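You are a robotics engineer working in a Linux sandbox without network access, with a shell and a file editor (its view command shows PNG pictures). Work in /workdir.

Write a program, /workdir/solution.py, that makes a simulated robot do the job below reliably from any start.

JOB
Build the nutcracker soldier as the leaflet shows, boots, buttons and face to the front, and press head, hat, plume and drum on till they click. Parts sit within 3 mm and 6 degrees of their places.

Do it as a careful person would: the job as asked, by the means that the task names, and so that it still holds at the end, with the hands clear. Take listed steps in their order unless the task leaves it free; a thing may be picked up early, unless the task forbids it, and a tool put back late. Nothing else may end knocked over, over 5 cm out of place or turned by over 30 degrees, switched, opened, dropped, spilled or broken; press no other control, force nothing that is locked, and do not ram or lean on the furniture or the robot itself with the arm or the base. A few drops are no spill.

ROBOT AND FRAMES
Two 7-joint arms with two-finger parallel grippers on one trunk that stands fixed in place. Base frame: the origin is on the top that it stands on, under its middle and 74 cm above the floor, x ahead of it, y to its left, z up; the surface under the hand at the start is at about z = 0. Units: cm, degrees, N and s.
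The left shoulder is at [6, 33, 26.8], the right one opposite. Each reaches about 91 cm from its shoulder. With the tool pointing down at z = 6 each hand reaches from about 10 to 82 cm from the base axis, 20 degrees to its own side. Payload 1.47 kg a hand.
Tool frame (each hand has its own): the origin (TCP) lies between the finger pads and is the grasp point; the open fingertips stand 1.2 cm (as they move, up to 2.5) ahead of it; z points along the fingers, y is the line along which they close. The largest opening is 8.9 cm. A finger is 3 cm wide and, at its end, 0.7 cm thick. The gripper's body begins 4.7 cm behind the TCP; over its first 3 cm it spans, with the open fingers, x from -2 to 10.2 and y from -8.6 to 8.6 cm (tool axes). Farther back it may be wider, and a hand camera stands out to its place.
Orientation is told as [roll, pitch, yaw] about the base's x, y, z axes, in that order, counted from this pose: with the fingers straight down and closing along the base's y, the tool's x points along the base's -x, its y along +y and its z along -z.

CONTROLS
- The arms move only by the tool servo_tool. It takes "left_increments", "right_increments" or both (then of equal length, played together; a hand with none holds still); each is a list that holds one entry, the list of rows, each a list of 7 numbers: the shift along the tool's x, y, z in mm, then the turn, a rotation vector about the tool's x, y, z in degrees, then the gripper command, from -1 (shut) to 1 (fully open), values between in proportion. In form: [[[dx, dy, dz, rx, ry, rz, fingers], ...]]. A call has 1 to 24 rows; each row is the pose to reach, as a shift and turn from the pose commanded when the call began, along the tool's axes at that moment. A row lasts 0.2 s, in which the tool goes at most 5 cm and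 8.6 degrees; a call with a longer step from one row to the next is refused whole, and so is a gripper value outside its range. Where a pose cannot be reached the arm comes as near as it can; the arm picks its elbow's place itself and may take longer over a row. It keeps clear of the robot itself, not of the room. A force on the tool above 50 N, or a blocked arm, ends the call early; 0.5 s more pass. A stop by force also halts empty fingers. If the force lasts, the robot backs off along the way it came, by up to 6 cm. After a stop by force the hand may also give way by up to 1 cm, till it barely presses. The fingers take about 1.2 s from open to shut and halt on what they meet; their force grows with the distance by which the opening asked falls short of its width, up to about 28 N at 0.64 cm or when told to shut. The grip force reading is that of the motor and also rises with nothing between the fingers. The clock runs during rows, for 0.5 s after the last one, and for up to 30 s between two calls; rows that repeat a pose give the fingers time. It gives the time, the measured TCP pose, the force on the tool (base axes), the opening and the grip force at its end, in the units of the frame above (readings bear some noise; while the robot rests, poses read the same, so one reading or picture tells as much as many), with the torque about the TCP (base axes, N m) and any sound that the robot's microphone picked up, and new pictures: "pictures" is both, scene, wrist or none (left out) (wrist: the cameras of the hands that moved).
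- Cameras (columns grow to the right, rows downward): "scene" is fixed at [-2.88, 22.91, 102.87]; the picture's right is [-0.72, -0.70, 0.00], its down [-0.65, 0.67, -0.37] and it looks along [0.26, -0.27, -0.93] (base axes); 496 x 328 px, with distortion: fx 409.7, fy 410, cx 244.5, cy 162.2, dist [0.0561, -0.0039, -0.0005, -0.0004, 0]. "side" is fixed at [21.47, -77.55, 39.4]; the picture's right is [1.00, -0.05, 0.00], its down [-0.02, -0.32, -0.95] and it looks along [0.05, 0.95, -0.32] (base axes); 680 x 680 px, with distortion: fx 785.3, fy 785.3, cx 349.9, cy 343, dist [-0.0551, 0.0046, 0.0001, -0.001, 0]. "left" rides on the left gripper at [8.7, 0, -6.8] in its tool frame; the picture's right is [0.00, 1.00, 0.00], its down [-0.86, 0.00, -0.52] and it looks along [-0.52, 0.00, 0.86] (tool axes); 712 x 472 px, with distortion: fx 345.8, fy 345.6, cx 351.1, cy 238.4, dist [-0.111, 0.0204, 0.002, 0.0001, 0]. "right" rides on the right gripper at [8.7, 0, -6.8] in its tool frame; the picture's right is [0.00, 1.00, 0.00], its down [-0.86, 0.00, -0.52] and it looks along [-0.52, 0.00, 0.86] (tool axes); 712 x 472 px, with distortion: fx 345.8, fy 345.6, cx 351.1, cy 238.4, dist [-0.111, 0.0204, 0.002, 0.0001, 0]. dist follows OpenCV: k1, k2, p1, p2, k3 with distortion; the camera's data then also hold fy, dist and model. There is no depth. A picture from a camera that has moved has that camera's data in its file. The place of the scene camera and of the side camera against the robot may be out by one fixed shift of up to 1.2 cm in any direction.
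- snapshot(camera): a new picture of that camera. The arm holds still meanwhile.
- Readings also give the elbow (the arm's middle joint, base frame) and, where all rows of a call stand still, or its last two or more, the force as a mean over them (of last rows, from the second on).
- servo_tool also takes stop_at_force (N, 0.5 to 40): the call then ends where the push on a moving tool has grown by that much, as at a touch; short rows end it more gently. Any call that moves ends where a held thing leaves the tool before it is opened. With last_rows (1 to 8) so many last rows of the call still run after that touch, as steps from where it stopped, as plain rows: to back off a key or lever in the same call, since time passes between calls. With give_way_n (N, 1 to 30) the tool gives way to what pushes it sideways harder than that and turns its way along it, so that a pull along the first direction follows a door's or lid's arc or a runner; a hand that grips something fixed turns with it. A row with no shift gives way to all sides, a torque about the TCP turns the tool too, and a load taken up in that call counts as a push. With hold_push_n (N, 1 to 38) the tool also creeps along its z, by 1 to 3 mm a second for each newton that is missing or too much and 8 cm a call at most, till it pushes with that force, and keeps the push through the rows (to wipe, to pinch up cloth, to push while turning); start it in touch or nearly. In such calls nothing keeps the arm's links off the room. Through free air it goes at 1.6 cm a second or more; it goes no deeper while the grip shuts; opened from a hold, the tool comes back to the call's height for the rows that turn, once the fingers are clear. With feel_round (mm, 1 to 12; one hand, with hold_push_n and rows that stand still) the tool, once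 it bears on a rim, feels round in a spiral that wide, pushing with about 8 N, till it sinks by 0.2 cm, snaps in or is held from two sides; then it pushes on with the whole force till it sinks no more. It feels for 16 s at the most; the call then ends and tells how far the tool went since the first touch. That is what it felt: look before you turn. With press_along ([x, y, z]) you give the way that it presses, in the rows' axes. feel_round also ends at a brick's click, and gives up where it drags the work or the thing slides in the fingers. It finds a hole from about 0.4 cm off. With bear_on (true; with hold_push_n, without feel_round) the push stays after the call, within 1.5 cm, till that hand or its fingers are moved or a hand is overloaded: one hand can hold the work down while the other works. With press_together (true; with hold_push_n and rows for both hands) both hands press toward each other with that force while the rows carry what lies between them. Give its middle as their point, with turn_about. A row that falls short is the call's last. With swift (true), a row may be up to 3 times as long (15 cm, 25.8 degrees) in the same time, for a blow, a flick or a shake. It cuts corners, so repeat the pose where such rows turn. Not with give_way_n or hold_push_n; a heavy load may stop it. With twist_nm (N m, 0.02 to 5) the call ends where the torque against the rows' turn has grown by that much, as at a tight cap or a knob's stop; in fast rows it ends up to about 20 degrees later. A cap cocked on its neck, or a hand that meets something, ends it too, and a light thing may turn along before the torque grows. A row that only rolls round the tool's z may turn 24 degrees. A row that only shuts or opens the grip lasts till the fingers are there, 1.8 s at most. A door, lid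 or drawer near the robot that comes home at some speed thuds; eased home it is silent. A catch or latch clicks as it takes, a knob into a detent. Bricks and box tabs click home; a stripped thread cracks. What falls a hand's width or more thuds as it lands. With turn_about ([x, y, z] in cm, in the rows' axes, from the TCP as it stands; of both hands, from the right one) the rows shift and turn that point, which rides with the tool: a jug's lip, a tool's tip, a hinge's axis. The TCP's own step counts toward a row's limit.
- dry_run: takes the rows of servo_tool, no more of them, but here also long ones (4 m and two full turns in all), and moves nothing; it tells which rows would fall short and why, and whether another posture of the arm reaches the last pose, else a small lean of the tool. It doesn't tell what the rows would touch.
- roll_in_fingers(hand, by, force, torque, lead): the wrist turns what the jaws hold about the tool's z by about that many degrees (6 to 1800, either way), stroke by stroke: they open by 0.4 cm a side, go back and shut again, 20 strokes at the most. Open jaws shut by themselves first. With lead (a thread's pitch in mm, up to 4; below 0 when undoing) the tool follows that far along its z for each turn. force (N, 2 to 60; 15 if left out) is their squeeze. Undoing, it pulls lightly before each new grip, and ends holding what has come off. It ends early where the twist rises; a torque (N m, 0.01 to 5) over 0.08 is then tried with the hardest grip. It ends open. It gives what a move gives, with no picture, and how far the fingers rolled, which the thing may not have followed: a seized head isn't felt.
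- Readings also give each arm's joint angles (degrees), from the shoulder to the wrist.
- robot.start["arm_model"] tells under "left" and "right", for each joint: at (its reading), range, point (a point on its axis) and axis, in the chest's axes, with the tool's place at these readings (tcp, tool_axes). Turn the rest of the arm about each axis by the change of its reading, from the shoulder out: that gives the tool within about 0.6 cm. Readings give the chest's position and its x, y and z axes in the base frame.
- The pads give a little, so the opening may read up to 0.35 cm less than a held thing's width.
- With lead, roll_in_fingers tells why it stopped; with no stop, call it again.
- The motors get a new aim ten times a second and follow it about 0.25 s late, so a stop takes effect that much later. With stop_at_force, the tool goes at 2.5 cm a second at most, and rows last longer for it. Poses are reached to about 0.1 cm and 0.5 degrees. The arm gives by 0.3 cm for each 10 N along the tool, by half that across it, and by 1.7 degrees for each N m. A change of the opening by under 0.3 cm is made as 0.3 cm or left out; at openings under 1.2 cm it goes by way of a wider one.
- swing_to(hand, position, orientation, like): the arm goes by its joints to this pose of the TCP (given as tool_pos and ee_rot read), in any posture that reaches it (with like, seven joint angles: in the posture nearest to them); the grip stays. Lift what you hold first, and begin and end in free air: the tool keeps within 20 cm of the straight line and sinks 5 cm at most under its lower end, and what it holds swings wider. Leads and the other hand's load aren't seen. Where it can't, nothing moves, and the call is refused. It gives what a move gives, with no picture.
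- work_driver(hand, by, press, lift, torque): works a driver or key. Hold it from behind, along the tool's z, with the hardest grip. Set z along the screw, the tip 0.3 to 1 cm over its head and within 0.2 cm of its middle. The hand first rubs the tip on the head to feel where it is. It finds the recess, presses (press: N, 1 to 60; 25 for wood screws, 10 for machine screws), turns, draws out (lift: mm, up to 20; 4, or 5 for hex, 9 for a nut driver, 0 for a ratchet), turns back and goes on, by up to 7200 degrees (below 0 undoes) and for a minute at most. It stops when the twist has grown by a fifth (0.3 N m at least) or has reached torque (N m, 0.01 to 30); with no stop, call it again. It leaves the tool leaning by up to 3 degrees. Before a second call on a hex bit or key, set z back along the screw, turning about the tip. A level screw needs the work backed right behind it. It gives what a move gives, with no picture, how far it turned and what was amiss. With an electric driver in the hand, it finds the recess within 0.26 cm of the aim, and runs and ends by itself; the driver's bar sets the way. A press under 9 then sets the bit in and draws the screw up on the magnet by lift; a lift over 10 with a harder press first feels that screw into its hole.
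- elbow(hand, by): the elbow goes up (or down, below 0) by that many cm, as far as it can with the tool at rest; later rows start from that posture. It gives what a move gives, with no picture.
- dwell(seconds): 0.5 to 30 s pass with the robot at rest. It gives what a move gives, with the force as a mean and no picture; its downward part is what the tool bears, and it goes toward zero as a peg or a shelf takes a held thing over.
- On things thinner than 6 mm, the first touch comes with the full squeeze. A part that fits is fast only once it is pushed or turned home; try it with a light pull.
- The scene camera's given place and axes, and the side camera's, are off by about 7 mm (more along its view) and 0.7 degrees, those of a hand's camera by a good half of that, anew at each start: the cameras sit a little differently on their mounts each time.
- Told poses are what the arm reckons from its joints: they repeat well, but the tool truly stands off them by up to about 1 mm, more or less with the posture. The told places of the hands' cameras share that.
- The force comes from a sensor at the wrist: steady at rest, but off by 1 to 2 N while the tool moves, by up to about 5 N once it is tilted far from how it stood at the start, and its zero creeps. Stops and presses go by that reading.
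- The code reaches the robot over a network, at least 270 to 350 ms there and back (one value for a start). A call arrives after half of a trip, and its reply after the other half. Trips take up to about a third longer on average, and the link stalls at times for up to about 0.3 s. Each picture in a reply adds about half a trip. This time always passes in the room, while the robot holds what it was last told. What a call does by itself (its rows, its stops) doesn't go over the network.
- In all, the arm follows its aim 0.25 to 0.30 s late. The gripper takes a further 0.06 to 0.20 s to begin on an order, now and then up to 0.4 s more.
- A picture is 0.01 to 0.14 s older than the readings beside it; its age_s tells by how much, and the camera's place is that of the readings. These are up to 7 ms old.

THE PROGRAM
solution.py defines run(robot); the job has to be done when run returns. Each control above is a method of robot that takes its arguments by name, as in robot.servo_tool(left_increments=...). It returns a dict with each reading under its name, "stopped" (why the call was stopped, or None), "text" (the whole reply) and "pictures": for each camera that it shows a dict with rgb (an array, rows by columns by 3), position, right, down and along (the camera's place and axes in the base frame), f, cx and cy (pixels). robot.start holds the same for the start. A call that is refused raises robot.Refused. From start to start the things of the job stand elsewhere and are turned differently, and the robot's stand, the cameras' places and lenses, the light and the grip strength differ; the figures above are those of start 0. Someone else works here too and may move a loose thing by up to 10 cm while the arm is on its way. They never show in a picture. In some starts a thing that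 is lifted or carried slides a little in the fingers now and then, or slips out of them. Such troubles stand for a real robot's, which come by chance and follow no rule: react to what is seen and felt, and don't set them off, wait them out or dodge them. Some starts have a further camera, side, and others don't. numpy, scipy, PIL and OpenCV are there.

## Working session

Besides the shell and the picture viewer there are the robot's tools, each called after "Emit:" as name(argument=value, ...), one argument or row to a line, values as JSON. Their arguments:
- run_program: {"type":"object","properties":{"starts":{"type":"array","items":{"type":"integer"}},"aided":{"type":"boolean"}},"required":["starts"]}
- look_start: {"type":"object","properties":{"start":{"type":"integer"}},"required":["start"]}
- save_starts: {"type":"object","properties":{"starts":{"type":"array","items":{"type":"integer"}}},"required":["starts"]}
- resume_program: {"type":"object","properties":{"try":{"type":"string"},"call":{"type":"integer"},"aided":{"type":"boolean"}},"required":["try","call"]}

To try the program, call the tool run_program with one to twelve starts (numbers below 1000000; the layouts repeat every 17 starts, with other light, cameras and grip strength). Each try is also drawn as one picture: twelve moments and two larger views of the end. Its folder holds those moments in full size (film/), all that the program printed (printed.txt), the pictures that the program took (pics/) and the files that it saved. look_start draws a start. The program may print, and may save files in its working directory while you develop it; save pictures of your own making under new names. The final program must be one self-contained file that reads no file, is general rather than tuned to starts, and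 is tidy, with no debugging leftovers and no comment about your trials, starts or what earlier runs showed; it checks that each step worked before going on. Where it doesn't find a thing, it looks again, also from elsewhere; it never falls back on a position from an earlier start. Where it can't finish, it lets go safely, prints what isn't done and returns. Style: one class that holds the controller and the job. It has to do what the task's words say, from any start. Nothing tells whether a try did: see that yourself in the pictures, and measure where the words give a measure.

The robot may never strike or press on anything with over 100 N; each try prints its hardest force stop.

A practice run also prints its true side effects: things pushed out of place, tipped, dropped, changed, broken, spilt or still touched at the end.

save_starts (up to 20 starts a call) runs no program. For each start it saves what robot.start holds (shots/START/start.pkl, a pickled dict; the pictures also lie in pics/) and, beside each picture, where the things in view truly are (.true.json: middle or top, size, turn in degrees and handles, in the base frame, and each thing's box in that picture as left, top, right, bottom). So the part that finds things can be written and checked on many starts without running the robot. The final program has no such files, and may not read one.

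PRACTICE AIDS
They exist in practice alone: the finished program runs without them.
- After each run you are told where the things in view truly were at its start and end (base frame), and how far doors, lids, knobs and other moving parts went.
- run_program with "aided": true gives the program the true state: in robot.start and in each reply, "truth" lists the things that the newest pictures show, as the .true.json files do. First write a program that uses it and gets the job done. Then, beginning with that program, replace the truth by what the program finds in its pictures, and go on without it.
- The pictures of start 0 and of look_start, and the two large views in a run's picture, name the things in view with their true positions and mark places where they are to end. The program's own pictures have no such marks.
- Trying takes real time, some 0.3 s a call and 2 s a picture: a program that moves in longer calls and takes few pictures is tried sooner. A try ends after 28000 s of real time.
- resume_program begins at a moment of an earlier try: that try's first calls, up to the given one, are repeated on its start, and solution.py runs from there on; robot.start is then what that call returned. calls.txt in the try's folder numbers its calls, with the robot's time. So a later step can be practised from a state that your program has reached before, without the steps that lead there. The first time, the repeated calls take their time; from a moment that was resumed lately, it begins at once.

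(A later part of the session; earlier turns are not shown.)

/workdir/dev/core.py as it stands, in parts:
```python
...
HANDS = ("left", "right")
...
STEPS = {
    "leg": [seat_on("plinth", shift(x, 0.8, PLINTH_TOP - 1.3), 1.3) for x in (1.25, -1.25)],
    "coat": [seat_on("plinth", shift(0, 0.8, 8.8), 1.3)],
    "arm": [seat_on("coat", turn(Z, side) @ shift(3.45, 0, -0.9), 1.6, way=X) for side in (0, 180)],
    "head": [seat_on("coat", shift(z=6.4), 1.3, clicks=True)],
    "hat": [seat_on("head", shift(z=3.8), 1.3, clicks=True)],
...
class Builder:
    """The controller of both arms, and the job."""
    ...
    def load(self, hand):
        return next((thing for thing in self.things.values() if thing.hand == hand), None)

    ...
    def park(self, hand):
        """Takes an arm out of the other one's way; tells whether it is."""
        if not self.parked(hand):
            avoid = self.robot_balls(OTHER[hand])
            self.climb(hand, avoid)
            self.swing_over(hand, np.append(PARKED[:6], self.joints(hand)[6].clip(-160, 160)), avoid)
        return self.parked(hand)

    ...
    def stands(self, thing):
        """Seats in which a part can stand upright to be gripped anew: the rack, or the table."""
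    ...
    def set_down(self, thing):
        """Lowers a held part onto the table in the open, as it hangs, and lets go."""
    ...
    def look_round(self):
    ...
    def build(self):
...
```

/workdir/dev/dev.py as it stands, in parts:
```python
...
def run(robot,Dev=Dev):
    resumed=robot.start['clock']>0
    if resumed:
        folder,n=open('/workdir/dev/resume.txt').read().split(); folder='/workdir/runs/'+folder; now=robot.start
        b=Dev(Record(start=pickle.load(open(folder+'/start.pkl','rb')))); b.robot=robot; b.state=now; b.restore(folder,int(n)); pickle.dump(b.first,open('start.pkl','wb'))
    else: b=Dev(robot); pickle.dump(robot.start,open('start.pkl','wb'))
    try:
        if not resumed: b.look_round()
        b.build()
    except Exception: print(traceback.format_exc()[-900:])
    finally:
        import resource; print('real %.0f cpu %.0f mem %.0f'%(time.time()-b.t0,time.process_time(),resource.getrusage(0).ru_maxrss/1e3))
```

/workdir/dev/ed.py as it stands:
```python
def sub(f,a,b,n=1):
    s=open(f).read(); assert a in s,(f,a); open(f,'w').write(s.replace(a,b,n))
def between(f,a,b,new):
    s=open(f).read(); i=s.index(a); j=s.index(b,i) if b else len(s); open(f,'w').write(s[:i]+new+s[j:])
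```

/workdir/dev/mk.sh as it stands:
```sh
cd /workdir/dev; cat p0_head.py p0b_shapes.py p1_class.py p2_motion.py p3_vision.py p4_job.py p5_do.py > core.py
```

```bash
cd /workdir/dev; cat p4_job.py
```

```text
    # ------------------------------------------------------------------- keeping track

    def picture(self, hand):
        if hand not in self.state.get("pictures", {}):
            self.state = {**self.state, "pictures": self.call("snapshot", camera=hand)["pictures"]}
        return self.view_from(hand, self.state["pictures"][hand])

    def observe(self, hand):
        """Takes in this hand's newest picture, and notes things that have left their places."""
        view = self.picture(hand)
        self.backdrop([view])
        gain = (view.costs[TABLE] - np.take_along_axis(view.costs, view.behind[None], 0)[0]).clip(-3, 3)
        shown = [(view.owner == number) & ~np.isin(view.behind, (WHITE, SKIN)) for number in range(len(THINGS))]
        for thing, cells in zip(self.things.values(), shown):
            if not (thing.hand or thing.seat or thing.name in REGIONS) and cells.sum() > 250:
                thing.lost |= gain[cells].mean(dtype=float) < -0.5 and self.has_moved(thing, view)
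        return view

    def has_moved(self, thing, view):
        """Whether the view shows that a thing is gone from its place, or lies beside it."""
        self.backdrop([view], skip=[thing.name])
        steps = 0.4 * np.array(list(product(range(-8, 9), range(-8, 9), [0])))
        merit, shown = self.likeness(thing.shape, moved_by([thing.pose] * len(steps), steps), [view], 3)
        near = np.abs(steps).max(1) < 0.5
        area = shown[near].mean()
        if area < 100 or merit[near].max() > max(-0.3 * area, merit.max() - 0.4 * area):
            return False
        return merit.max() > 0.3 * area or self.edges_shown(thing, view) < 0.4

    def edges_shown(self, thing, view):
        """The share of a thing's edges that the view shows where they are expected."""
        pose = thing.pose
        share = self.fit([Record(things=[thing], frame=pose, slack=(0.1, 0.1, 0.1, 1, 1, 3))], [view], (4, 2))[0]
        thing.pose = pose
        return share

    def refind(self, thing, views, within):
        """Looks for a thing round its last place; it stays lost if the views do not show it."""
        last = thing.pose
        region = [(max(low, at - within), min(high, at + within)) for (low, high), at in zip(PARTS_REGION, last[:2, 3])]
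        self.backdrop(views, skip=[other.name for other in self.stack(thing) + self.lost_things()])
        poses = self.guesses(thing, views, region)
        if not thing.shape.tilts:
            poses = poses[:1] @ spins(Z, [0, 180])
            poses = poses[[np.argmin(gap(last, poses)[1])]]
        thing.lost, thing.views, thing.studied = not self.choose(thing, poses, views), list(views), False
        if thing.lost:
            self.shift_stack(thing, last)
            return
        for seat in self.free_seats(thing):
            if np.linalg.norm(self.goal(seat)[:3, 3] - thing.pose[:3, 3]) < 0.8 and thing.pose[2, 2] > 0.97:
                thing.seat, thing.fault = seat, 1.0

    def lost_things(self):
        return [thing for thing in self.things.values() if thing.lost]

    def views_of(self, target, headings, slope=55, distance=26, hands=HANDS):
        """Pictures of a place from these headings, by the loaded hand or else the handier one."""
        views = []
        hands = [hand for hand in HANDS if self.load(hand)] or hands
        for heading in headings:
            plans = []
            for hand in hands:
                poses, grid = self.viewpoints(hand, target, heading + np.arange(-45, 46, 15),
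                                              (slope, slope + 15), (distance, distance + 5, distance + 12))
                balls = self.carried_balls(hand)
                costs = np.abs(grid - [heading, slope, distance]) @ [1 / 30, 1 / 15, 1 / 6] + self.parked(hand)
                costs[self.room(poses, balls, enough=2.0) < 1.5] = np.inf
                plans.append(self.cheapest(hand, poses[:, None], costs, balls, self.parked_balls(OTHER[hand])))
            plan = min(filter(None, plans), key=lambda each: each.cost, default=None)
            if plan and plan.cost < MARGINAL and self.park(OTHER[plan.hand]) and self.travel(plan.hand, plan, "wrist"):
                views.append(self.observe(plan.hand))
        return views

    def recover(self):
        """Finds lost things again, near their last places or else anywhere on the table."""
        for thing in self.lost_things():
            views = self.views_of(thing.pose[:3, 3] * [1, 1, 0], (0, 120, 240))
            if len(views) > 1:
                self.refind(thing, views, 13.0)
        if self.lost_things():
            views = self.survey()
            for thing in self.lost_things():
                self.refind(thing, views, 100.0)

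    def facing(self, thing):
        """The heading along which a camera looks at a thing's marks."""
        toward = thing.pose[:3, :3] @ (0.6 * Z - thing.shape.front[0])
        return np.degrees(np.arctan2(toward[1], toward[0]))

    def study(self, thing):
        """Measures closely which way a loose part is turned, from where its marks show."""
        close = []
        for _ in range(3 * bool(thing.shape.marks)):
            before = thing.pose
            views = self.views_of(transform(before, (0, 0, thing.shape.marks.points[:, 2].mean())),
                                  self.facing(thing) + np.array([-35, 35]), 40, 18)
            thing.lost |= any(self.has_moved(thing, view) for view in views)
            if thing.lost:
                return
            close += views
            thing.views = list(close) if len(close) > 1 else thing.views + views
            self.fit([self.at_rest(thing)], thing.views, (6, 3))
            self.find_spin(thing, thing.views, self.at_rest)
            if gap(before, thing.pose)[1] < 30:
                break
        thing.studied = True

    def inspect(self, thing, view):
        """Corrects a part's pose with a close view, or notes that it is not there."""
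        thing.lost |= not thing.seat and self.has_moved(thing, view)
        if not thing.lost:
            thing.views = thing.views[-7:] + [view]
            self.fit([self.at_rest(thing)], thing.views, (4, 2))

    def held(self, thing, slack=TAKEN):
        """A held part, with its slack across the pads, along the closing line and along its axis."""
        tool, axis = self.tool(thing.hand), thing.pose[:3, 2]
        pads = transform(tool, (0, 0, fingertip(thing.shape.width) - 1.2))
        middle = thing.pose[:3, 3] + axis * (axis @ (pads - thing.pose[:3, 3]))
        across = unit(np.cross(tool[:3, 1], axis))
        return Record(things=[thing], frame=frame(across, np.cross(axis, across), axis, middle), slack=slack)

    def measure_grip(self, thing):
        """Measures how a part that was just taken sits in the fingers, which may have rolled it."""
        view = self.picture(thing.hand)
        self.backdrop([view])
        share = self.fit([self.held(thing, TAKEN * [1, 1, 1, 1, 1, 0.01])], [view], (6, 3))[0]
        eye = transform(inverse(thing.pose), self.camera(view)[:3, 3]) - [0, 0, thing.shape.holds[0]]
        front, easy = thing.shape.front
        if angle_between(eye, front) < 1.3 * easy:
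            share = self.find_spin(thing, [view], self.held)
        if share > 0.6:
            thing.taken = inverse(self.tool(thing.hand)) @ thing.pose
        self.note('grip', untwist(inverse(thing.grip) @ thing.taken))
        self.check_grip(thing, view)

    def check_grip(self, thing, view):
        """Measures whether a part has slid in the fingers, unless other things hide much of it."""
        tool, shown = self.tool(thing.hand), []
        for skip in (THINGS, [thing.name]):
            self.backdrop([view], skip)
            shown.append(self.likeness(thing.shape, thing.pose[None], [view])[1][0])
        if shown[1] < 0.7 * shown[0]:
            self.note('hidden', '%.2f' % (shown[1] / shown[0]))
            return
        before = thing.pose = tool @ thing.taken
        firm, pivot = self.held(thing, FIRM), self.held(thing).frame
        share = self.fit([firm], [view], (4, 3, 2))[0]
        thing.grip = inverse(tool) @ thing.pose
        self.note('firm', '%.2f %.0f' % (share, firm.score), untwist(inverse(thing.taken) @ thing.grip))
        for scales in [(1.0, 0.4, 0.15), (3.0, 1.5, 0.6, 0.2)] * int(share < 0.85):
            steps = np.zeros(6)
            for scale in scales:
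                steps = steps + np.insert(self.random.normal(size=(200, 6)), 0, 0, axis=0) * SLIPPED * scale
                poses = np.array([pivot @ twist(step) @ inverse(pivot) @ before for step in steps])
                merit, area = self.likeness(thing.shape, poses, [view], 2)
                best = np.argmax(merit / (area + 0.3 * shown[1] + 1) - 0.02 * np.sum((steps / SLIPPED / scales[0]) ** 2, 1))
                steps = steps[best]
            thing.pose = poses[best]
            loose = self.held(thing, SLIPPED)
            found = self.fit([loose], [view], (6, 3, 2))[0]
            if found > max(share + 0.12, 0.6) and loose.score > firm.score + 10:
                self.note('SLID', '%.2f %.0f' % (found, loose.score), untwist(inverse(before) @ thing.pose))
                thing.grip = thing.taken = inverse(tool) @ thing.pose
                share, firm = found, loose
            if share > 0.65:
                break
        thing.pose = tool @ thing.grip

    def check_base(self, seat, view):
        """Measures where the base of a seat stands; tells whether it was seen.

        From above the figure hides its plinth, so there it is only shifted, not turned.
        """
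        base = self.things[seat.base]
        if not base.seat:
            return self.fit([self.at_rest(base)], [view], (8, 4, 2))[0] > 0.45
        shares = [self.fit([Record(things=self.stack(thing), frame=base.pose, slack=(give, give, 0.004, 0.02, 0.02, 0.02))],
                           [view], reaches)[0]
                  for thing, give, reaches in ((self.things["plinth"], 0.2, (8, 4)), (base, 0.05, (4, 2)))]
        self.note('base', np.array(shares))
        return max(shares) > 0.45

    def survey_views(self, hand, stations):
        views = []
        self.park(OTHER[hand])
        for x, y, heading in stations:
            pose = shift(x, y, 36) @ turn(Z, heading) @ TOOL_DOWN
            plan = self.cheapest(hand, pose[None, None], np.zeros(1), self.carried_balls(hand),
                                 self.robot_balls(OTHER[hand]))
            if plan and self.travel(hand, plan, "wrist"):
                views.append(self.picture(hand))
        return views

    def survey(self):
        """Pictures of the whole table, from each hand in turn."""
        stations = np.array([(24, 14, 0), (28, 24, 90), (32, 22, 180), (28, 32, 270)])
        return self.survey_views("left", stations) + self.survey_views("right", stations * [1, -1, -1])

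    # --------------------------------------------------------------- planning a transfer

    def goal(self, seat):
        return self.things[seat.base].pose @ seat.offset if seat.base else seat.offset

    def way_out(self, seat):
        return self.goal(seat)[:3, :3] @ seat.way if seat.base else Z

    def tightness(self, tools, thing, wider, least):
        """A cost for each tool pose (..., 4, 4) by the room round a hand that opens at a part."""
        width = thing.shape.width
        closed = hand_balls(width)
        balls = np.vstack([hand_balls(width + wider), closed[closed[:, 2] > fingertip(width) - 0.5]])
        room = self.room(tools, balls, skip=[thing.name])
        return np.where(room > least, np.maximum(0.9 - room, 0) + 5 * np.maximum(0.25 - room, 0), np.inf)

    @staticmethod
    def gape(thing):
        return RELEASE if thing.seat else GAPE

    def pick_paths(self, thing, tools):
        """For grasps (n, 4, 4): look from above, come in along the fingers, grip and lift."""
        balls = hand_balls(thing.shape.width + self.gape(thing))
        back = tools @ shift(z=-7.0)
        lowest = (transform(back, balls[:, :3])[..., 2] - balls[:, 3]).min(-1)
        look = moved_by(back, np.outer(np.maximum(11 - lowest, 0.5), Z))
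        return np.stack([look, back, tools @ shift(z=-3.0), tools, moved_by(tools, 4 * Z)], 1)

    def place_paths(self, seat, tools):
        """For the tool's poses (n, 4, 4) at a seat: look, hover, push home and draw back."""
        goal = self.goal(seat)
        way = self.way_out(seat)
        outward = unit((goal[:3, 3] - transform(self.things["plinth"].pose, (0, 0.8, 0))) * [1, 1, 0])
        aside = 1.2 * outward * (seat.base == "plinth" and abs(seat.offset[0, 3]) > 1)
        hover = moved_by(tools, (seat.depth + 0.4) * way)
        look = moved_by(hover, 2.4 * Z + aside + 4.0 * way * [1, 1, 0])
        return np.stack([look, hover, tools, tools @ shift(z=-6.0)], 1)

    def path_costs(self, hand, thing, paths, wider):
        """What it costs this arm to follow paths (n, k, 4, 4) while the other one is parked."""
        balls = hand_balls(thing.shape.width + wider)
        cost = np.full(len(paths), np.inf)
        clear = self.room(densify(paths, 3.5, 15.0), balls, skip=[thing.name]).min(1) > 0.05
        if clear.any():
            cost[clear] = self.assess(hand, paths[clear], balls, self.parked_balls(OTHER[hand]))[0]
        for failed_hand, tool in self.failures:
            distance, angle = gap(tool, paths[:, -2])
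            cost += 4.0 * (failed_hand == hand) * (distance < 2) * (angle < 20)
        return np.where(cost < MARGINAL, cost, np.inf)

    def plan_transfer(self, thing, seats):
        """The best hand, grasp and seat for a part, or None if no single grasp will do."""
        grasps, own = grasp_choices(thing.shape, thing.pose)
        poses = [thing.pose] + [self.goal(seat) for seat in seats]
        costs, usable = np.full((len(poses),) + own.shape, np.inf), np.isfinite(own)
        costs[0][usable] = own[usable] + self.tightness(poses[0] @ grasps[usable], thing, self.gape(thing), 0.12)
        usable = np.isfinite(costs[0])
        index, pairs, twirls = np.arange(costs.size).reshape(costs.shape), [], []
        for stage, seat in enumerate(seats, 1):
            free = seat.any_spin or (thing.shape.turns_freely and seat.base)
            wanted = np.broadcast_to(usable.any(1, keepdims=True), own.shape) if free else usable
            costs[stage][wanted] = self.tightness(poses[stage] @ grasps[wanted], thing, RELEASE, 0.12)
            twirls += [(stage, twirl) for twirl in range(len(AZIMUTHS) if free else 1)]
        for stage, twirl in twirls:
            both = np.stack([index[0], np.roll(index[stage], twirl, axis=1)], -1)
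            best = costs.ravel()[both].sum(-1).argmin(-1)
            pairs.append(np.take_along_axis(both, best[..., None, None], 2).reshape(-1, 2))
        pairs = np.vstack(pairs)
        pairs = pairs[np.isfinite(costs.ravel()[pairs].sum(1))]
        strain = np.full((2, costs.size), np.nan)
        resting_hand = np.array([[0.4 * self.parked(hand)] for hand in HANDS])
        while len(pairs):
            total = (costs.ravel() + np.nan_to_num(strain, nan=0.5, posinf=np.inf))[:, pairs].sum(2) + resting_hand
            side, best = np.unravel_index(total.argmin(), total.shape)
            if np.isinf(total[side, best]):
                break
            if not np.isnan(strain[side, pairs[best]]).any():
                return Record(hand=HANDS[side], cost=total[side, best], seat=seats[pairs[best, 1] // own.size - 1],
                              grasp=grasps.reshape(-1, 4, 4)[pairs[best, 0]])
            queue = pairs[np.argsort(total[side])[:np.isfinite(total[side]).sum()]].ravel()
            queue = np.array(list(dict.fromkeys(queue[np.isnan(strain[side, queue])]))[:48])
            for stage in np.unique(queue // own.size):
                some = queue[queue // own.size == stage]
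                tools = poses[stage] @ grasps.reshape(-1, 4, 4)[some % own.size]
                paths = self.place_paths(seats[stage - 1], tools) if stage else self.pick_paths(thing, tools)
                strain[side, some] = self.path_costs(HANDS[side], thing, paths, RELEASE if stage else self.gape(thing))
        return None

    def open_spots(self, thing):
        """The freest place of the table on either side of the robot."""
        places = np.stack(np.meshgrid(np.arange(16, 46, 2), np.arange(-24, 37, 2), [2.0]), -1).reshape(-1, 3)
        room = distance_to(self.obstacles([thing.name]) + STAND, places, 15.0) - 0.05 * np.abs(places[:, 0] - 28)
        best = [np.argmax(room - 100 * (side * places[:, 1] < 0)) for side in (1, -1)]
        return [shift(*places[k, :2]) for k in best if room[k] > thing.shape.height / 2 + 2]

    def stands(self, thing):
        """Seats in which a part can stand upright to be gripped anew: the rack, or the table."""
        if thing.kind not in RACK_HOLES:
            return [seat_on(None, spot, 0.3, any_spin=True) for spot in self.open_spots(thing)]
        y, z = RACK_HOLES[thing.kind]
        seats = [seat_on("rack", shift(x, y, z), RACK_TOP - z, any_spin=True) for x in (-3, 3)]
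        mouths = np.array([transform(self.goal(seat), (0, 0, seat.depth + 1)) for seat in seats])
        return [seat for seat, room in zip(seats, distance_to(self.obstacles(["rack"]), mouths)) if room > 2.5]

    def beds(self, thing):
        """Seats in which a part that lies is laid down again in the open, at any heading."""
        spin = np.degrees(np.arctan2(*thing.pose[2, :2]))
        poses = resting(thing.shape, np.array([(0, 0, 0, tilt, spin) for tilt in range(75, 106)], float))
        lying = poses[transform(poses, (0, 0, thing.shape.height / 2))[:, 2].argmin()]
        return [seat_on(None, spot @ heading @ lying, 0.3)
                for spot in self.open_spots(thing) for heading in spins(Z, np.arange(0, 360, 45))]

    def plan_from(self, thing, pose, seats):
        """What it would cost to take a part from this pose to one of the seats."""
        actual, thing.pose = thing.pose, pose
        plan = self.plan_transfer(thing, seats)
        thing.pose = actual
        return plan.cost if plan else np.inf

    def plan_step(self, thing, seats):
        """The next transfer of a part: to one of its seats, or to where it can be gripped anew."""
        plans = [self.plan_transfer(thing, seats)]
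        if plans[0] and plans[0].cost < 5.5:
            return plans[0]
        stands = self.stands(thing)
        plans.append(self.plan_transfer(thing, stands))
        if plans[1]:
            plans[1].cost += 3.5
        elif not plans[0] and abs(thing.pose[2, 2]) < 0.97:
            for bed in self.beds(thing):
                plans.append(self.plan_transfer(thing, [bed]))
                if plans[-1]:
                    plans[-1].cost += min(self.plan_from(thing, bed.offset, seats),
                                          self.plan_from(thing, bed.offset, stands) + 3.5)
        return min((plan for plan in plans if plan and np.isfinite(plan.cost)),
                   key=lambda plan: plan.cost, default=None)

    def first_of(self, parts, seats):
        """Which of two like parts goes first, and into which seat, so that both go most easily."""
        if len(parts) == 1:
            return parts[0], seats
        options = []
        for (first, second), (mine, other) in product((parts, parts[::-1]), (seats, seats[::-1])):
            actual, cost = first.pose, min(self.plan_from(first, first.pose, [mine]), 9)
            if cost == 9 and not self.plan_transfer(first, self.stands(first)):
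                cost = 20
            first.pose = self.goal(mine)
            options.append((cost + min(self.plan_from(second, second.pose, [other]), 9), first, [mine]))
            first.pose = actual
        return min(options, key=lambda option: option[0])[1:]
```

```bash
cd /workdir/dev; cat p5_do.py
```

```text
    # ---------------------------------------------------------------------------- taking

    def start_of(self, hand, paths, costs):
        """Goes to the start of the best of these paths, for a picture; gives its index or None."""
        self.park(OTHER[hand])
        plan = self.cheapest(hand, paths, costs, self.carried_balls(hand), self.robot_balls(OTHER[hand]))
        return plan.index if plan and self.travel(hand, plan, "wrist") else None

    def back_off(self, hand, distance):
        self.move(hand, [self.aim[hand] @ shift(z=-distance)], pace=1.0)

    def take(self, thing, plan):
        """Grips a part as planned; tells whether it is in the hand."""
        hand, width, planned = plan.hand, thing.shape.width, thing.pose @ plan.grasp
        self.set_fingers(hand, width + self.gape(thing))
        if self.start_of(hand, self.pick_paths(thing, planned[None]), np.zeros(1)) is None:
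            self.failures.append((hand, planned))
            return False
        self.inspect(thing, self.observe(hand))
        distance, angle = gap(planned, thing.pose @ plan.grasp)
        self.note('inspect', '%.2f %.1f' % (distance, angle), [t.name for t in self.lost_things()])
        if self.lost_things() or distance > 0.4 or angle > 6:
            return False
        path = self.pick_paths(thing, (thing.pose @ plan.grasp)[None])[0]
        self.move(hand, path[1:3], pace=2.5, pictures="wrist")
        if self.arrived(hand, path[2]):
            thing.lost = not thing.seat and self.has_moved(thing, self.picture(hand))
            if thing.lost:
                self.note('moved late')
                self.back_off(hand, 4.0)
                return False
            untouched = self.move(hand, path[3:4], pace=0.5, stop_at_force=6)
            if untouched and self.arrived(hand, path[3]):
                self.set_fingers(hand, 0.0)
                if -0.45 < self.opening(hand) - width < 0.3:
                    thing.hand, thing.views, thing.studied = hand, [], False
                    thing.grip = thing.taken = self.centred(thing)
                    return True
                self.set_fingers(hand, width + self.gape(thing))
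                untouched = False
            thing.lost = not (untouched or thing.seat)
            self.move(hand, path[1:2], pace=1.0)
        self.note('take failed', self.opening(hand))
        self.failures.append((hand, planned))
        return False

    def centred(self, thing):
        """A part's place in the hand once the fingers have pushed its axis to their middle."""
        into_tool = inverse(self.tool(thing.hand))
        found = into_tool @ self.held(thing).frame
        axis = unit(found[:3, 2] * [1, 0, 1])
        wanted = frame(np.cross(Y, axis), Y, axis, found[:3, 3] * [1, 0, 1])
        return wanted @ inverse(found) @ into_tool @ thing.pose

    def let_go(self, thing, pose):
        """Opens the hand that holds a part, which then stands at this pose, and draws back."""
        hand, thing.hand = thing.hand, None
        self.shift_stack(thing, pose)
        self.set_fingers(hand, thing.shape.width + RELEASE)
        self.back_off(hand, 6.0)

    # --------------------------------------------------------------------------- placing

    def short_of(self, thing, seat):
        """How far a part still is from home, along its joint."""
        joint = (0, 0, thing.shape.joint)
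        return self.way_out(seat) @ (transform(thing.pose, joint) - transform(self.goal(seat), joint))

    def carry_to(self, thing, seats):
        """Carries a held part to over the handiest of the seats; gives it and the part's turn in it."""
        hand, options, paths, costs = thing.hand, [], [], []
        for seat in seats:
            twirls = spins(Z, AZIMUTHS if seat.any_spin or (thing.shape.turns_freely and seat.base) else [0])
            tools = self.goal(seat) @ twirls @ inverse(thing.grip)
            options += [(seat, twirl) for twirl in twirls]
            paths += list(self.place_paths(seat, tools))
            costs += list(self.tightness(tools, thing, RELEASE, 0.0))
        index = self.start_of(hand, np.array(paths), np.array(costs)) if options else None
        return None if index is None or not thing.hand else options[index]

    def line_up(self, thing, seat, twirl, offset):
        """Brings a held part just before its seat by sight; gives the tool's pose for it at home."""
        hand = thing.hand
        for look in range(4):
            view = self.observe(hand)
            self.check_grip(thing, view)
            seen = not seat.base or self.check_base(seat, view)
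            home = moved_by(self.goal(seat) @ twirl @ inverse(thing.grip), offset)
            hover = self.place_paths(seat, home[None])[0, 1]
            self.note('line', seen, untwist(inverse(self.goal(seat) @ twirl) @ thing.pose), untwist(inverse(thing.taken) @ thing.grip))
            if not seen or self.tightness(home, thing, RELEASE, -0.1) == np.inf:
                return None
            distance, angle = gap(self.aim[hand], hover)
            if look and distance < 0.07 and angle < 1.5:
                break
            if not (self.move(hand, [hover], pace=0.6, pictures="wrist", stop_at_force=5) and thing.hand):
                return None
        return home

    def lower_in(self, thing, seat, home):
        """Lowers a held part into its joint, and stirs it where it meets the rim; tells whether it went in."""
        hand, rim = thing.hand, max(seat.depth - 0.3, 0.5)
        self.move(hand, [moved_by(home, (seat.depth - 0.45) * Z)], pace=0.15, stop_at_force=3)
        self.note('in', untwist(inverse(home) @ self.tool(hand)), '%.2f' % self.short_of(thing, seat))
        if thing.hand and rim < self.short_of(thing, seat) < seat.depth + 0.2:
            self.servo(hand, moved_by([self.aim[hand]] * len(STIRRING), STIRRING), pictures="none",
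                       hold_push_n=3, press_along=(-self.aim[hand][2, :3]).tolist())
            self.note('stirred', '%.2f' % self.short_of(thing, seat))
        if not thing.hand or self.short_of(thing, seat) > rim:
            return False
        self.move(hand, [moved_by(home, -0.1 * Z)], pace=0.15, stop_at_force=4)
        self.note('home', '%.2f' % self.short_of(thing, seat))
        return bool(thing.hand)

    def slide_in(self, thing, seat, home):
        """Slides an arm's peg into the coat, watching that the figure does not give way instead.

        Tells whether it went in far enough to hold. Pulling a tight peg out again would lift the coat.
        """
        hand, coat, way, rest = thing.hand, self.things[seat.base], self.way_out(seat), self.force(thing.hand)
        upright, foot = coat.pose, self.things["plinth"].pose @ shift(0, 0.8, PLINTH_TOP)
        for left in (1.2, 0.8, 0.35, -0.1):
            self.move(hand, [moved_by(home, left * way)], pace=0.15, pictures="wrist", stop_at_force=5)
            if not thing.hand:
                break
            view = self.picture(hand)
            self.backdrop([view])
            self.fit([Record(things=[coat], frame=foot, slack=(0.05, 0.05, 0.02, 0.5, 2.0, 0.1))], [view], (20, 10, 4, 2))
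            short = self.short_of(thing, seat)
            self.note('slide', left, '%.2f' % short, untwist(inverse(upright) @ coat.pose), self.force(hand) - rest)
            if short - left > 0.33:
                break
        coat.pose = upright
        if thing.hand and 0.2 < short < 1.0:
            self.move(hand, [moved_by(home, short * way)], pace=0.15)
        return bool(thing.hand) and short < 1.0

    def press(self, hand, home, most):
        """Presses down, from a touch near the tool's home pose, till a click; tells if there was one."""
        snaps, rest = self.snaps, self.force(hand)
        for _ in range(9):
            offset = self.tool(hand)[:3, 3] - home[:3, 3]
            if self.snaps > snaps or self.force(hand)[2] - rest[2] > most or offset[2] < -0.8:
                break
            self.move(hand, [moved_by(self.aim[hand], [*(-0.7 * offset[:2]), -0.17])], pace=0.1)
            self.note('press', self.tool(hand)[:3, 3] - home[:3, 3], self.force(hand) - rest, self.state.get('heard'))
        self.move(hand, [moved_by(home, (self.tool(hand)[2, 3] - home[2, 3] + 0.05) * Z)], pace=0.3)
        return self.snaps > snaps

    def put(self, thing, seats):
        """Puts a held part into one of the seats and lets go; tells whether that worked."""
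        hand, chosen = thing.hand, self.carry_to(thing, seats)
        if not chosen:
            return False
        (seat, twirl), snaps = chosen, self.snaps
        sideways = thing.kind == "arm" and seat.base == "coat"
        for offset in ARM_OFFSETS if sideways else PEG_OFFSETS:
            home = self.line_up(thing, seat, twirl, self.things["plinth"].pose[:3, :3] @ offset)
            if home is None:
                return False
            if (self.slide_in if sideways else self.lower_in)(thing, seat, home):
                break
            self.move(hand, self.place_paths(seat, home[None])[0, 1:2], pace=0.3, pictures="wrist")
            if not thing.hand:
                return False
        else:
            return False
        if seat.clicks and thing.shape.turns_freely and self.snaps == snaps:
            self.press(hand, home, 13)
        if not thing.hand:
            return False
        thing.clicked, short = seat.clicks and self.snaps > snaps, self.short_of(thing, seat)
        self.let_go(thing, moved_by(self.goal(seat) @ twirl, short * (short > 0.2) * self.way_out(seat)))
        if any(seat is each for each in STEPS[thing.kind]):
            thing.seat, thing.fault, thing.corrections = seat, 0.0, 0
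        else:
            thing.lost = True
        return True

    def set_down(self, thing):
        """Lowers a held part onto the table in the open, as it hangs, and lets go."""
        hand, balls = thing.hand, self.carried_balls(thing.hand)
        tools = spins(Z, AZIMUTHS) @ self.tool(hand)
        tools[:, :3, 3] = 0
        tools[:, 2, 3] = (balls[:, 3] - transform(tools, balls[:, :3])[..., 2]).max(-1)
        tools = np.reshape([spot @ tools for spot in self.open_spots(thing)], (-1, 4, 4))
        paths = np.stack([moved_by(tools, 3 * Z), moved_by(tools, 0.5 * Z)], 1)
        self.start_of(hand, paths, np.where(self.room(paths[:, 1], balls) > 0.2, 0.0, np.inf))
        height = (transform(self.tool(hand), balls[:, :3])[:, 2] - balls[:, 3]).min()
        self.move(hand, [moved_by(self.aim[hand], -(height + 0.3) * Z)], pace=0.4, stop_at_force=3)
        if thing.hand:
            self.let_go(thing, shift(*thing.pose[:2, 3]))
        thing.seat, thing.lost = None, True

    def deliver(self, thing, seat):
        """Lifts a gripped part and puts it into a seat, or else down in a safe place."""
        hand = thing.hand
        self.move(hand, [moved_by(self.aim[hand], 4 * Z)], pace=1.0, pictures="wrist")
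        if thing.hand:
            self.measure_grip(thing)
        for _ in range(2):
            if not thing.hand or self.put(thing, [seat]):
                return
            self.note('put failed')
            if thing.hand:
                self.move(hand, [moved_by(self.aim[hand], 1.5 * self.way_out(seat) + 3 * Z)], pace=1.0)
                self.audit(self.things["plinth"])
                self.recover()
        self.failures.append((hand, self.goal(seat) @ inverse(thing.grip)))
        if thing.hand and not self.put(thing, self.stands(thing)) and thing.hand:
            self.set_down(thing)

    def press_with_fingertips(self, thing):
        """Presses a part home from above."""
        height, opening = PRESS_AT[thing.kind]
        tools = (thing.pose @ shift(z=height) @ spins(Z, AZIMUTHS) @ TOOL_DOWN @ shift(z=-fingertip(opening)))
        paths = np.stack([moved_by(tools, 4 * Z), moved_by(tools, 0.8 * Z), tools], 1)
        balls = hand_balls(opening)
        room = self.room(tools, balls, skip=[thing.name])
        costs = np.where(room > 0.2, -room, np.inf)
        plans = [self.cheapest(hand, paths, costs, balls, self.parked_balls(OTHER[hand])) for hand in HANDS]
        plan = min(filter(None, plans), key=lambda each: each.cost + self.parked(each.hand), default=None)
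        if plan:
            hand, snaps = plan.hand, self.snaps
            self.set_fingers(hand, opening)
            if self.start_of(hand, plan.path[None], np.zeros(1)) is not None:
                self.move(hand, plan.path[1:2], pace=1.0, stop_at_force=4)
                self.move(hand, plan.path[2:], pace=0.15, stop_at_force=3)
                thing.clicked = self.snaps > snaps or self.press(hand, plan.path[2], 30)
                self.shift_stack(thing, moved_by(thing.pose, -thing.clicked * self.short_of(thing, thing.seat) * Z))
                self.back_off(hand, 5.0)

    def straighten(self, thing):
        """Grips a part that is in its seat, and turns and pushes it to its place."""
        seat, plan = thing.seat, self.plan_transfer(thing, [thing.seat])
        if plan and (plan.cost < 5 or thing.fault > 1.5) and self.take(thing, plan):
            twirl = turn(Z, self.deviation(thing)[2] * thing.shape.turns_freely)
            pose = moved_by(self.goal(seat) @ twirl, seat.clicks * self.short_of(thing, seat) * Z)
            home = moved_by(pose @ inverse(thing.grip), 0.07 * Z)
            self.move(plan.hand, [home], pace=0.3, stop_at_force=8)
            self.move(plan.hand, [moved_by(home, -0.15 * self.way_out(seat))], pace=0.15, stop_at_force=6)
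            if thing.hand:
                self.let_go(thing, pose)

    # ------------------------------------------------------------------------- the job

    def audit(self, thing):
        """Looks at the figure from its front and measures a part, or for the plinth all parts."""
        plinth = self.things["plinth"]
        whole, front = thing is plinth, np.degrees(np.arctan2(*plinth.pose[1::-1, 1]))
        target = transform(thing.pose, (0, 0, 10.0 if whole else min(thing.shape.height / 2, 2.5)))
        views = self.views_of(target, front + np.array([-25, 25]), 35, 27 if whole else 20)
        if not views:
            return
        self.backdrop(views)
        plinth.lost = self.fit([self.at_rest(plinth)], views, (8, 4, 2))[0] < 0.4
        for part in [] if plinth.lost else self.stack(plinth)[1:]:
            if part.seat and (whole or part is thing or (thing.seat and part.name == thing.seat.base)):
                self.measure(part, views)

    def deviation(self, part):
        """How a seated part is off its place: the shift of its joint, its tilt and its spin."""
        joint = shift(z=part.shape.joint)
        off = inverse(self.goal(part.seat) @ joint) @ part.pose @ joint
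        return off[:3, 3], angle_between(off[:3, 2], Z), np.degrees(np.arctan2(off[1, 0], off[0, 0]))

    def measure(self, part, views):
        """Finds what share of its tolerance a seated part is off its place, or that it is gone."""
        goal, fits = self.goal(part.seat), []
        for pose in [part.pose] + [goal] * int(np.linalg.norm(self.deviation(part)[0]) > 0.15):
            self.shift_stack(part, pose)
            fits.append((self.fit([self.at_rest(part)], views, (8, 4, 2))[0], part.pose))
        share, pose = max(fits, key=lambda each: each[0])
        self.shift_stack(part, pose)
        if part.kind in ("leg", "head") and not part.clicked:
            share = self.find_spin(part, views, self.at_rest)
        if share < 0.45 and any(self.has_moved(part, view) for view in views):
            self.note('gone', part.name, share)
            for rider in self.stack(part):
                rider.seat, rider.clicked, rider.lost = None, False, True
            return
        away, tilt, spin = self.deviation(part)
        waits = part.seat.clicks and not part.clicked
        lean = np.radians(tilt) * abs(part.shape.height / 2 - part.shape.joint)
        part.fault = max(np.linalg.norm(away * [1, 1, not waits]) / 0.3, lean / 0.3,
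                         np.hypot(tilt, spin * (not part.shape.turns_freely)) / 6)
        part.views = list(views) if self.needs_work(part) else []
        self.note('audit', part.name, '%.2f' % share, away, 't %.1f s %.1f' % (tilt, spin * (not part.shape.turns_freely)), '%.2f' % part.fault)
        if part.fault < 0.8 and not self.needs_work(part):
            self.shift_stack(part, goal @ turn(Z, spin))

    def crooked(self, part):
        """Whether a seated part is worth a correction. The parts that others are lined up with
        are set closely while they can still be reached, and so is the head before it clicks."""
        next_one = {"leg": "coat", "coat": "head", "head": "hat"}.get(part.kind)
        limit = 0.8 if not next_one or self.things[next_one].seat else 0.45
        return part.fault > limit and part.corrections < 3 and not part.clicked

    def needs_work(self, part):
        return not part.seat or self.crooked(part) or (part.seat.clicks and not part.clicked and part.corrections < 6)

    def work_on(self, thing, seats):
        """Does the next thing that this part needs."""
        if not thing.seat:
            if not thing.studied:
                self.study(thing)
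            plan = None if thing.lost else self.plan_step(thing, seats)
            self.note('plan', plan and (plan.hand, plan.seat.base, round(plan.cost, 1), untwist(plan.grasp)))
            if plan and self.take(thing, plan):
                self.deliver(thing, plan.seat)
        else:
            (self.straighten if self.crooked(thing) else self.press_with_fingertips)(thing)
            thing.corrections += 1
        if thing.seat:
            self.audit(thing)

    def look_round(self):
        for hand in HANDS:
            self.move(hand, [moved_by(self.aim[hand], max(37 - self.aim[hand][2, 3], 0.1) * Z)])
        views = self.survey()
        self.find_all(views)
        for _ in range(3):
            if self.lost_things():
                views = []
                self.recover()
            top = transform(self.things["plinth"].pose, (0, 0, PLINTH_TOP))
            for hand in HANDS:
                views += self.views_of(top, (0, 180), 80, 14, [hand]) + self.views_of(top, (45,), 35, 20, [hand])
            if not self.lost_things():
                break
        self.calibrate(views, (8, 4, 2, 2))
        self.note('mount', *[untwist(inverse(CAMERA_MOUNT) @ self.mount[hand]) for hand in HANDS])

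    def next_part(self):
        """The first part in the leaflet's order that needs work, with the seats it may take."""
        for kind in STEPS:
            parts = [thing for thing in self.things.values() if thing.kind == kind and self.needs_work(thing)]
            for part in parts:
                if part.seat:
                    return part, [part.seat]
            if parts:
                return self.first_of(parts, self.free_seats(parts[0]))
        return None, []

    def build(self):
        checked = False
        for _ in range(24):
            self.checkpoint('next')
            self.recover()
            thing, seats = self.next_part()
            if not thing and checked:
                break
            checked = not thing
            if checked:
                self.audit(self.things["plinth"])
                continue
            for _ in range(14):
                self.checkpoint(thing.name)
                self.work_on(thing, seats)
                self.recover()
                if thing.hand or not self.needs_work(thing):
                    break
            if not thing.seat:
                break
        for hand in HANDS:
            self.park(hand)
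        missing = [thing.name for thing in self.things.values() if thing.kind in STEPS and (not thing.seat or thing.fault > 1 or thing.clicked != thing.seat.clicks)]
        print("Not done: " + ", ".join(missing) if missing else "The soldier is built.")
```

```bash
cd /workdir/dev; sed -n 48,165p p0b_shapes.py; cat res.py; cat ed.py; cat bak.sh
```

```text
    for one in solids:
        areas = np.linalg.norm(np.cross(*(one.triangles[:, 1:] - one.triangles[:, :1]).swapaxes(0, 1)), axis=1) / 2
        face = np.searchsorted(np.cumsum(areas), np.arange(grain ** 2 / 2, areas.sum(), grain ** 2))
        points = np.einsum("ni,nij->nj", random.dirichlet([1, 1, 1], len(face)), one.triangles[face])
        bare = (distance_to(whole, points + 0.03 * one.normals[face]) > 0.028) & (one.paint != ANY)
        surface.append(np.column_stack([points, one.normals[face], np.full(len(face), one.paint)])[bare])
    surface = np.vstack(surface)
    return Record(grain=grain, points=surface[:, :3], normals=surface[:, 3:6], paints=surface[:, 6].astype(int),
                  exposed=exposed(whole, surface[:, :3] + 0.08 * surface[:, 3:6]))


def shape(body, bounds, key, balls=(), marks=(), grain=0.45, **traits):
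    """A kind of thing.

    body: how it looks. marks: what on the body shows which way it is turned. bounds: the room it
    takes. key: a paint and the height on its axis where that paint stands out. balls: (x, y, z,
    radius) that cover it while it is carried.
    """
    solids = [*body, *marks]
    corners = np.vstack([one.points for one in solids])
    traits = {"turns_freely": False, "tilts": None, "width": 0.0, "front": (Z, 180), "joint": 1.0,
              "play": (0.04, 0.04, 0.3, 1.0, 1.0, 10.0), **traits}
    return Record(solids=solids, body=body, marks=marks and sampled(marks, solids, 0.12), bounds=bounds, key=key,
                  balls=np.array(balls), corners=corners[ConvexHull(corners).vertices], height=corners[:, 2].max(),
                  **vars(sampled(solids, solids, grain)), **traits)


def column(z0, z1, radius):
    count = 1 + int(np.ceil((z1 - z0) / radius))
    return [(0, 0, z, 1.1 * radius) for z in np.linspace(z0, z1, count)]


def drum_balls(z0, z1, radius):
    return [((radius - 0.7) * np.cos(angle), (radius - 0.7) * np.sin(angle), z, 0.85)
            for angle in np.arange(12) * np.pi / 6 for z in np.linspace(z0 + 0.7, z1 - 0.7, 3)]


PLINTH_TOP, RACK_TOP = 1.8, 2.4
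ARM_PEG = shift(z=6.0) @ turn(Y, -90)
BOARD = shift(0, -9.65, 0) @ turn(X, -30)

# tilts: the range in which a thing may lie. width and shaft: the diameter and the stretch of
# the axis where it can be gripped. holds: the heights at which the pads are tried. front: where
# the marks face that show its turn, and up to what angle from there they are easily seen. joint
# and play: the height of its joint, and how far it can be off there along and about its axes.
SHAPES = {
    "leaflet": shape(
        [block((-21, 21), (0, 0.3), (0.3, 30.5), ANY, BOARD)] + [
            block(across, (-0.02, 0.1), up, paint, BOARD) for across, up, paint in (
                ((12.5, 19.7), (4.1, 9.5), GREEN), ((5, 11), (2.2, 3.6), GREEN), ((-19, -13), (18.6, 20.4), GREEN),
                ((6.5, 9.7), (6.6, 9.1), RED), ((-0.8, 1.2), (21.4, 23.6), RED), ((7.2, 9), (10.7, 12.3), BLACK),
                ((-17.4, -15.1), (6.2, 8.4), BLACK), ((-14.7, -12.6), (11.8, 14), BLACK))],
        [block((-21.5, 21.5), (-0.3, 3), (0, 31), at=BOARD), block((-21, 21), (0, 12), (0, 16)),
         block((-90, 90), (12, 30), (0, 120))], ([GREEN], 0.0), grain=0.7),
    "tin": shape([rod(0, 11.8, 5.4, BUSY)], [bound(0, 12.3, 6.0)], ([BUSY], 10.0), grain=1.3, turns_freely=True),
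    "glass": shape([rod(2, 17, 0.9, BRUSHES), rod(17, 23, 0.9, BUSY)], [bound(0, 25, 7.0)], ([BRUSHES], 10.0),
                   grain=0.6, turns_freely=True),
    "rack": shape(
        [block((-6, 6), (-10, 10), (0, RACK_TOP), WOOD)]
        + [bore(x, y, RACK_TOP, radius) for x in (-3, 3) for y, radius in ((-7, 0.43), (0, 0.9))],
        [block((-6, 6), (-10, 10), (0, RACK_TOP))], ([WOOD], RACK_TOP), grain=0.9),
    "plinth": shape(
        [block((-7, 7), (-5.2, 5.2), (0, PLINTH_TOP), GREEN)],
        [block((-7, 7), (-5.2, 5.2), (0, PLINTH_TOP)), bound(PLINTH_TOP, 3.1, 0.4, shift(4.3, -2.8))],
        ([GREEN], PLINTH_TOP), grain=0.5,
        marks=[block((-6.6, 6.6), (-5.22, -5.1), (0.65, 1.1), GOLD), peg(PLINTH_TOP, 3.1, at=shift(4.3, -2.8)),
               bore(1.25, 0.8, PLINTH_TOP, 0.43), bore(-1.25, 0.8, PLINTH_TOP, 0.43),
               bore(-5.6, -1.2, PLINTH_TOP, 0.33)]),
    "leg": shape(
        [peg(1.3, 0), peg(8.3, 9.6), rod(1.3, 1.4, 1.05, WHITE), rod(1.31, 4.5, 1.06, BLACK),
         rod(4.5, 4.8, 1.08, GOLD), rod(4.8, 8.3, 1.05, WHITE)],
        [bound(0, 9.6, 0.4), bound(1.3, 8.3, 1.05), block((-0.9, 0.9), (-2.1, 0), (1.3, 2.4))],
        ([BLACK], 3.0), column(2.2, 7.4, 1.05) + column(0.45, 1.2, 0.4) + column(8.4, 9.15, 0.4)
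        + [(x, -1.5, 1.9, 0.6) for x in (-0.4, 0.4)],
        marks=[block((-0.9, 0.9), (-2.05, -0.2), (1.35, 2.33), BLACK, rounding=0.38)],
        grain=0.3, tilts=(50, 130), width=2.1, shaft=(1.4, 8.3), holds=(7.0, 6.1, 5.2, 4.0, 2.8), front=(-Y, 100)),
    "coat": shape(
        [lathe([(2.6, 0)] + rounded(2.6, 6.4, 0.3), RED), rod(0.01, 0.33, 2.63, GOLD), rod(1.2, 2.1, 2.62, BLACK),
         peg(6.4, 7.7)],
        [bound(0, 6.4, 2.6), bound(6.4, 7.7, 0.4)], ([RED], 4.0), drum_balls(0, 6.4, 2.6) + column(6.6, 7.3, 0.4),
        marks=[block((-0.57, 0.57), (-2.67, -2.3), (1.1, 2.2), GOLD)]
        + [dot(2.63, side * angle, z, size, paint) for side in (-1, 1) for angle, z, size, paint in
           ((90, 5.1, 0.43, HOLE), (31.5, 5.15, 0.25, GOLD), (27.2, 4.07, 0.25, GOLD), (22.7, 3.0, 0.25, GOLD))]
        + [rod(z - 0.08, z + 0.08, 2.625, GOLD, arc=(-22, 22)) for z in (3.0, 4.07, 5.15)],
        grain=0.3, tilts=(88, 92), width=5.2, shaft=(2.3, 6.1), holds=(4.6, 3.8), front=(-Y, 55),
        play=(0.1, 0.1, 0.3, 0.7, 0.7, 4.0)),
    "arm": shape(
        [lathe(rounded(0.76, 0, -0.43) + [(0.76, 1.4)], WHITE), rod(1.4, 2.1, 0.85, GOLD), rod(2.1, 6.88, 0.82, RED),
         lathe([(0.84, 6.88)] + rounded(0.84, 7.4, 0.22), GOLD)],
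        [bound(0, 7.4, 0.83), bound(0, 2.46, 0.4, ARM_PEG)], ([RED], 4.5),
        column(0.8, 6.6, 0.82) + [(x, 0, 6, 0.45) for x in (-1.3, -2.05)],
        marks=[peg(0.6, 2.46, chamfer=0.17, at=ARM_PEG)],
        grain=0.25, tilts=(85, 105), width=1.65, shaft=(0.5, 7.2), holds=(5.9, 5.0, 4.1, 3.4, 2.2), front=(-X, 100),
        joint=6.0, play=(0.3, 0.03, 0.04, 5.0, 1.0, 0.5)),
    "head": shape(
        [rod(0, 3.8, 2.1, SKIN), peg(3.8, 5.1)],
        [bound(0, 3.8, 2.15), bound(3.8, 5.1, 0.4), block((-0.3, 0.3), (-2.66, -1.7), (1.7, 2.8)),
         block((-0.85, 0.85), (-2.44, -1.5), (0, 0.8))], ([SKIN, WHITE], 2.0),
        drum_balls(0, 3.8, 2.2) + column(4.0, 4.7, 0.4) + [(0, -2.2, 2.25, 0.6)],
        marks=[rod(0.32, 3.7, 2.19, WHITE, arc=(70, 290)),
               block((-0.3, 0.3), (-2.64, -1.7), (1.7, 2.8), SKIN, rounding=0.2),
               block((-0.85, 0.85), (-2.44, -1.5), (0, 0.8), WHITE, rounding=0.18),
               rod(0.86, 1.28, 2.12, WHITE, arc=(-19, 19)), rod(1.35, 1.65, 2.12, BLACK, arc=(-22, 22))]
        + [dot(2.12, side * 23.3, 2.72, 0.23, BLUE) for side in (-1, 1)],
        grain=0.28, tilts=(86, 94), width=4.3, shaft=(0.3, 3.7), holds=(1.8, 2.3, 2.8), front=(-Y, 70)),
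    "hat": shape(
        [lathe([(2.29, 0)] + rounded(2.28, 3.8, 0.18), BLACK), rod(0.01, 0.73, 2.31, GOLD),
         rod(3.1, 3.45, 2.31, GOLD), bore(0, 0, 3.8, 0.38)],
        [bound(0, 3.8, 2.3)], ([BLACK], 2.0), drum_balls(0, 3.8, 2.3),
        tilts=(88, 92), turns_freely=True, width=4.6, shaft=(0.2, 3.6), holds=(1.9, 2.4, 2.9)),
    "drum": shape(
        [rod(0, 2.4, 1.8, BLUE), rod(0.01, 0.35, 1.84, GOLD), rod(2.4, 2.75, 1.84, GOLD),
         rod(2.4, 2.77, 1.77, WHITE)],
        [bound(0, 2.8, 1.82)], ([BLUE, WHITE], 2.2), drum_balls(0, 2.8, 1.82),
        grain=0.4, tilts=(88, 92), turns_freely=True, width=3.65, shaft=(0.1, 2.7), holds=(1.7, 2.1, 2.5)),
    "plume": shape(
        [peg(1.2, 0, 0.3, 0.08), rod(1.2, 1.46, 0.7, GOLD, sides=16),
         lathe([(0.69, 1.46), (0.71, 2.45), (0.56, 3.2), (0.08, 3.86)], WHITE, sides=16)],
"""final truth of a run, judged in the plinth's frame"""
from rp import *
def judge(run):
    L=loadp(run); T={}
    for t,r in L[1:]:
        seen={}
        for q in r.get('truth') or []: seen.setdefault(kind_of(q['name']),[]).append(q)
        for k,v in seen.items():
            if k and len(v)>=(2 if k in('leg','arm') else 1): T[k]=v
    P=T['plinth'][0]; F=shift(*P['centre'][:2])@turn(Z,P['yaw']); G={'plinth':F}; out=[]
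    for k,seats in STEPS.items():
        for s in seats:
            G[k]=g=G[s.base]@s.offset; c=transform(g,[*OFF.get(k,(0,0)),SHAPES[k].height/2])
            q=min(T[k],key=lambda q:np.linalg.norm(c-q['centre'])); d=F[:3,:3].T@(q['centre']-c)
            y=0 if SHAPES[k].turns_freely else wrap(q['yaw']-np.degrees(np.arctan2(g[1,0],g[0,0])))
            if np.linalg.norm(d)>.17 or abs(y)>1.5 or q['tilt']>1: out.append('%s%s y%.0f t%.0f'%(k,np.round(d,1),y,q['tilt']))
    N=open(f'/workdir/runs/{run}/notes.txt').read()
    ev={w:N.count(w) for w in ('SLID','DROPPED','recover','put failed','take failed','gone','REFUSED','thud','snap') if N.count(w)}
    print(run,'n%d t%.0f'%(L[-1][1]['n'],[r['clock'] for _,r in L[1:] if 'clock' in r][-1]),ev,'; '.join(out))
if __name__=='__main__':
    for a in sys.argv[1:]:
        for f in sorted(glob.glob(f'/workdir/runs/{a}*')): judge(os.path.basename(f))
def sub(f,a,b,n=1):
    s=open(f).read(); assert a in s,(f,a); open(f,'w').write(s.replace(a,b,n))
def between(f,a,b,new):
    s=open(f).read(); i=s.index(a); j=s.index(b,i) if b else len(s); open(f,'w').write(s[:i]+new+s[j:])
d=/workdir/bak/$(date +%d_%H%M%S); mkdir -p $d; cp /workdir/dev/*.py /workdir/dev/*.sh $d
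```

```bash
cd /workdir/dev; sh bak.sh; python - <<'E'
from ed import *
between('p5_do.py','''        for hand in HANDS:
            self.park(hand)
        missing =''',None,'''
    def finish(self):
        """Puts down what the hands still hold, takes them clear and tells how the job stands."""
        for hand in HANDS:
            if self.load(hand):
                self.set_down(self.load(hand))
            self.park(hand)
        undone = [thing.name for thing in self.things.values() if thing.kind in STEPS
                  and (not thing.seat or thing.fault > 1 or thing.clicked != thing.seat.clicks)]
        print("Not done: " + ", ".join(undone) if undone else "The soldier is built.")

    def do_job(self):
        try:
            self.look_round()
            self.build()
        except self.robot.Refused as refusal:
            print("A call was refused:", refusal)
        finally:
            self.finish()


def run(robot):
    Builder(robot).do_job()
''')
sub('dev.py','''        b.build()
''','''        b.build(); b.finish()
''')
E
cat > final.py <<'E'
"""core.py without its development notes -> final solution"""
import ast,re,sys
src=open('/workdir/dev/core.py').read().split('\n'); drop=set()
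for n in ast.walk(ast.parse('\n'.join(src))):
    if isinstance(n,ast.Expr) and isinstance(n.value,ast.Call) and isinstance(n.value.func,ast.Attribute) and n.value.func.attr in('note','checkpoint'):
        drop|=set(range(n.lineno-1,n.end_lineno))
out='\n'.join(l for i,l in enumerate(src) if i not in drop)
ast.parse(out); assert 'self.note' not in out and 'checkpoint' not in out
open(sys.argv[1] if len(sys.argv)>1 else '/workdir/solution.py','w').write(out)
print(len(out.split('\n')),'lines; longest',max(map(len,out.split('\n'))))
E
sh mk.sh; python final.py /tmp/final.py; python -m pyflakes /tmp/final.py 2>&1 | head; cat stub.py; nproc; free -m
```

```text
2139 lines; longest 126
python3.13: No module named pyflakes
import sys
sys.path.insert(0,'/workdir/dev')
from dev import run
2
               total        used        free      shared  buff/cache   available
Mem:            3984         365        3330          13         521        3619
Swap:              0           0           0
```

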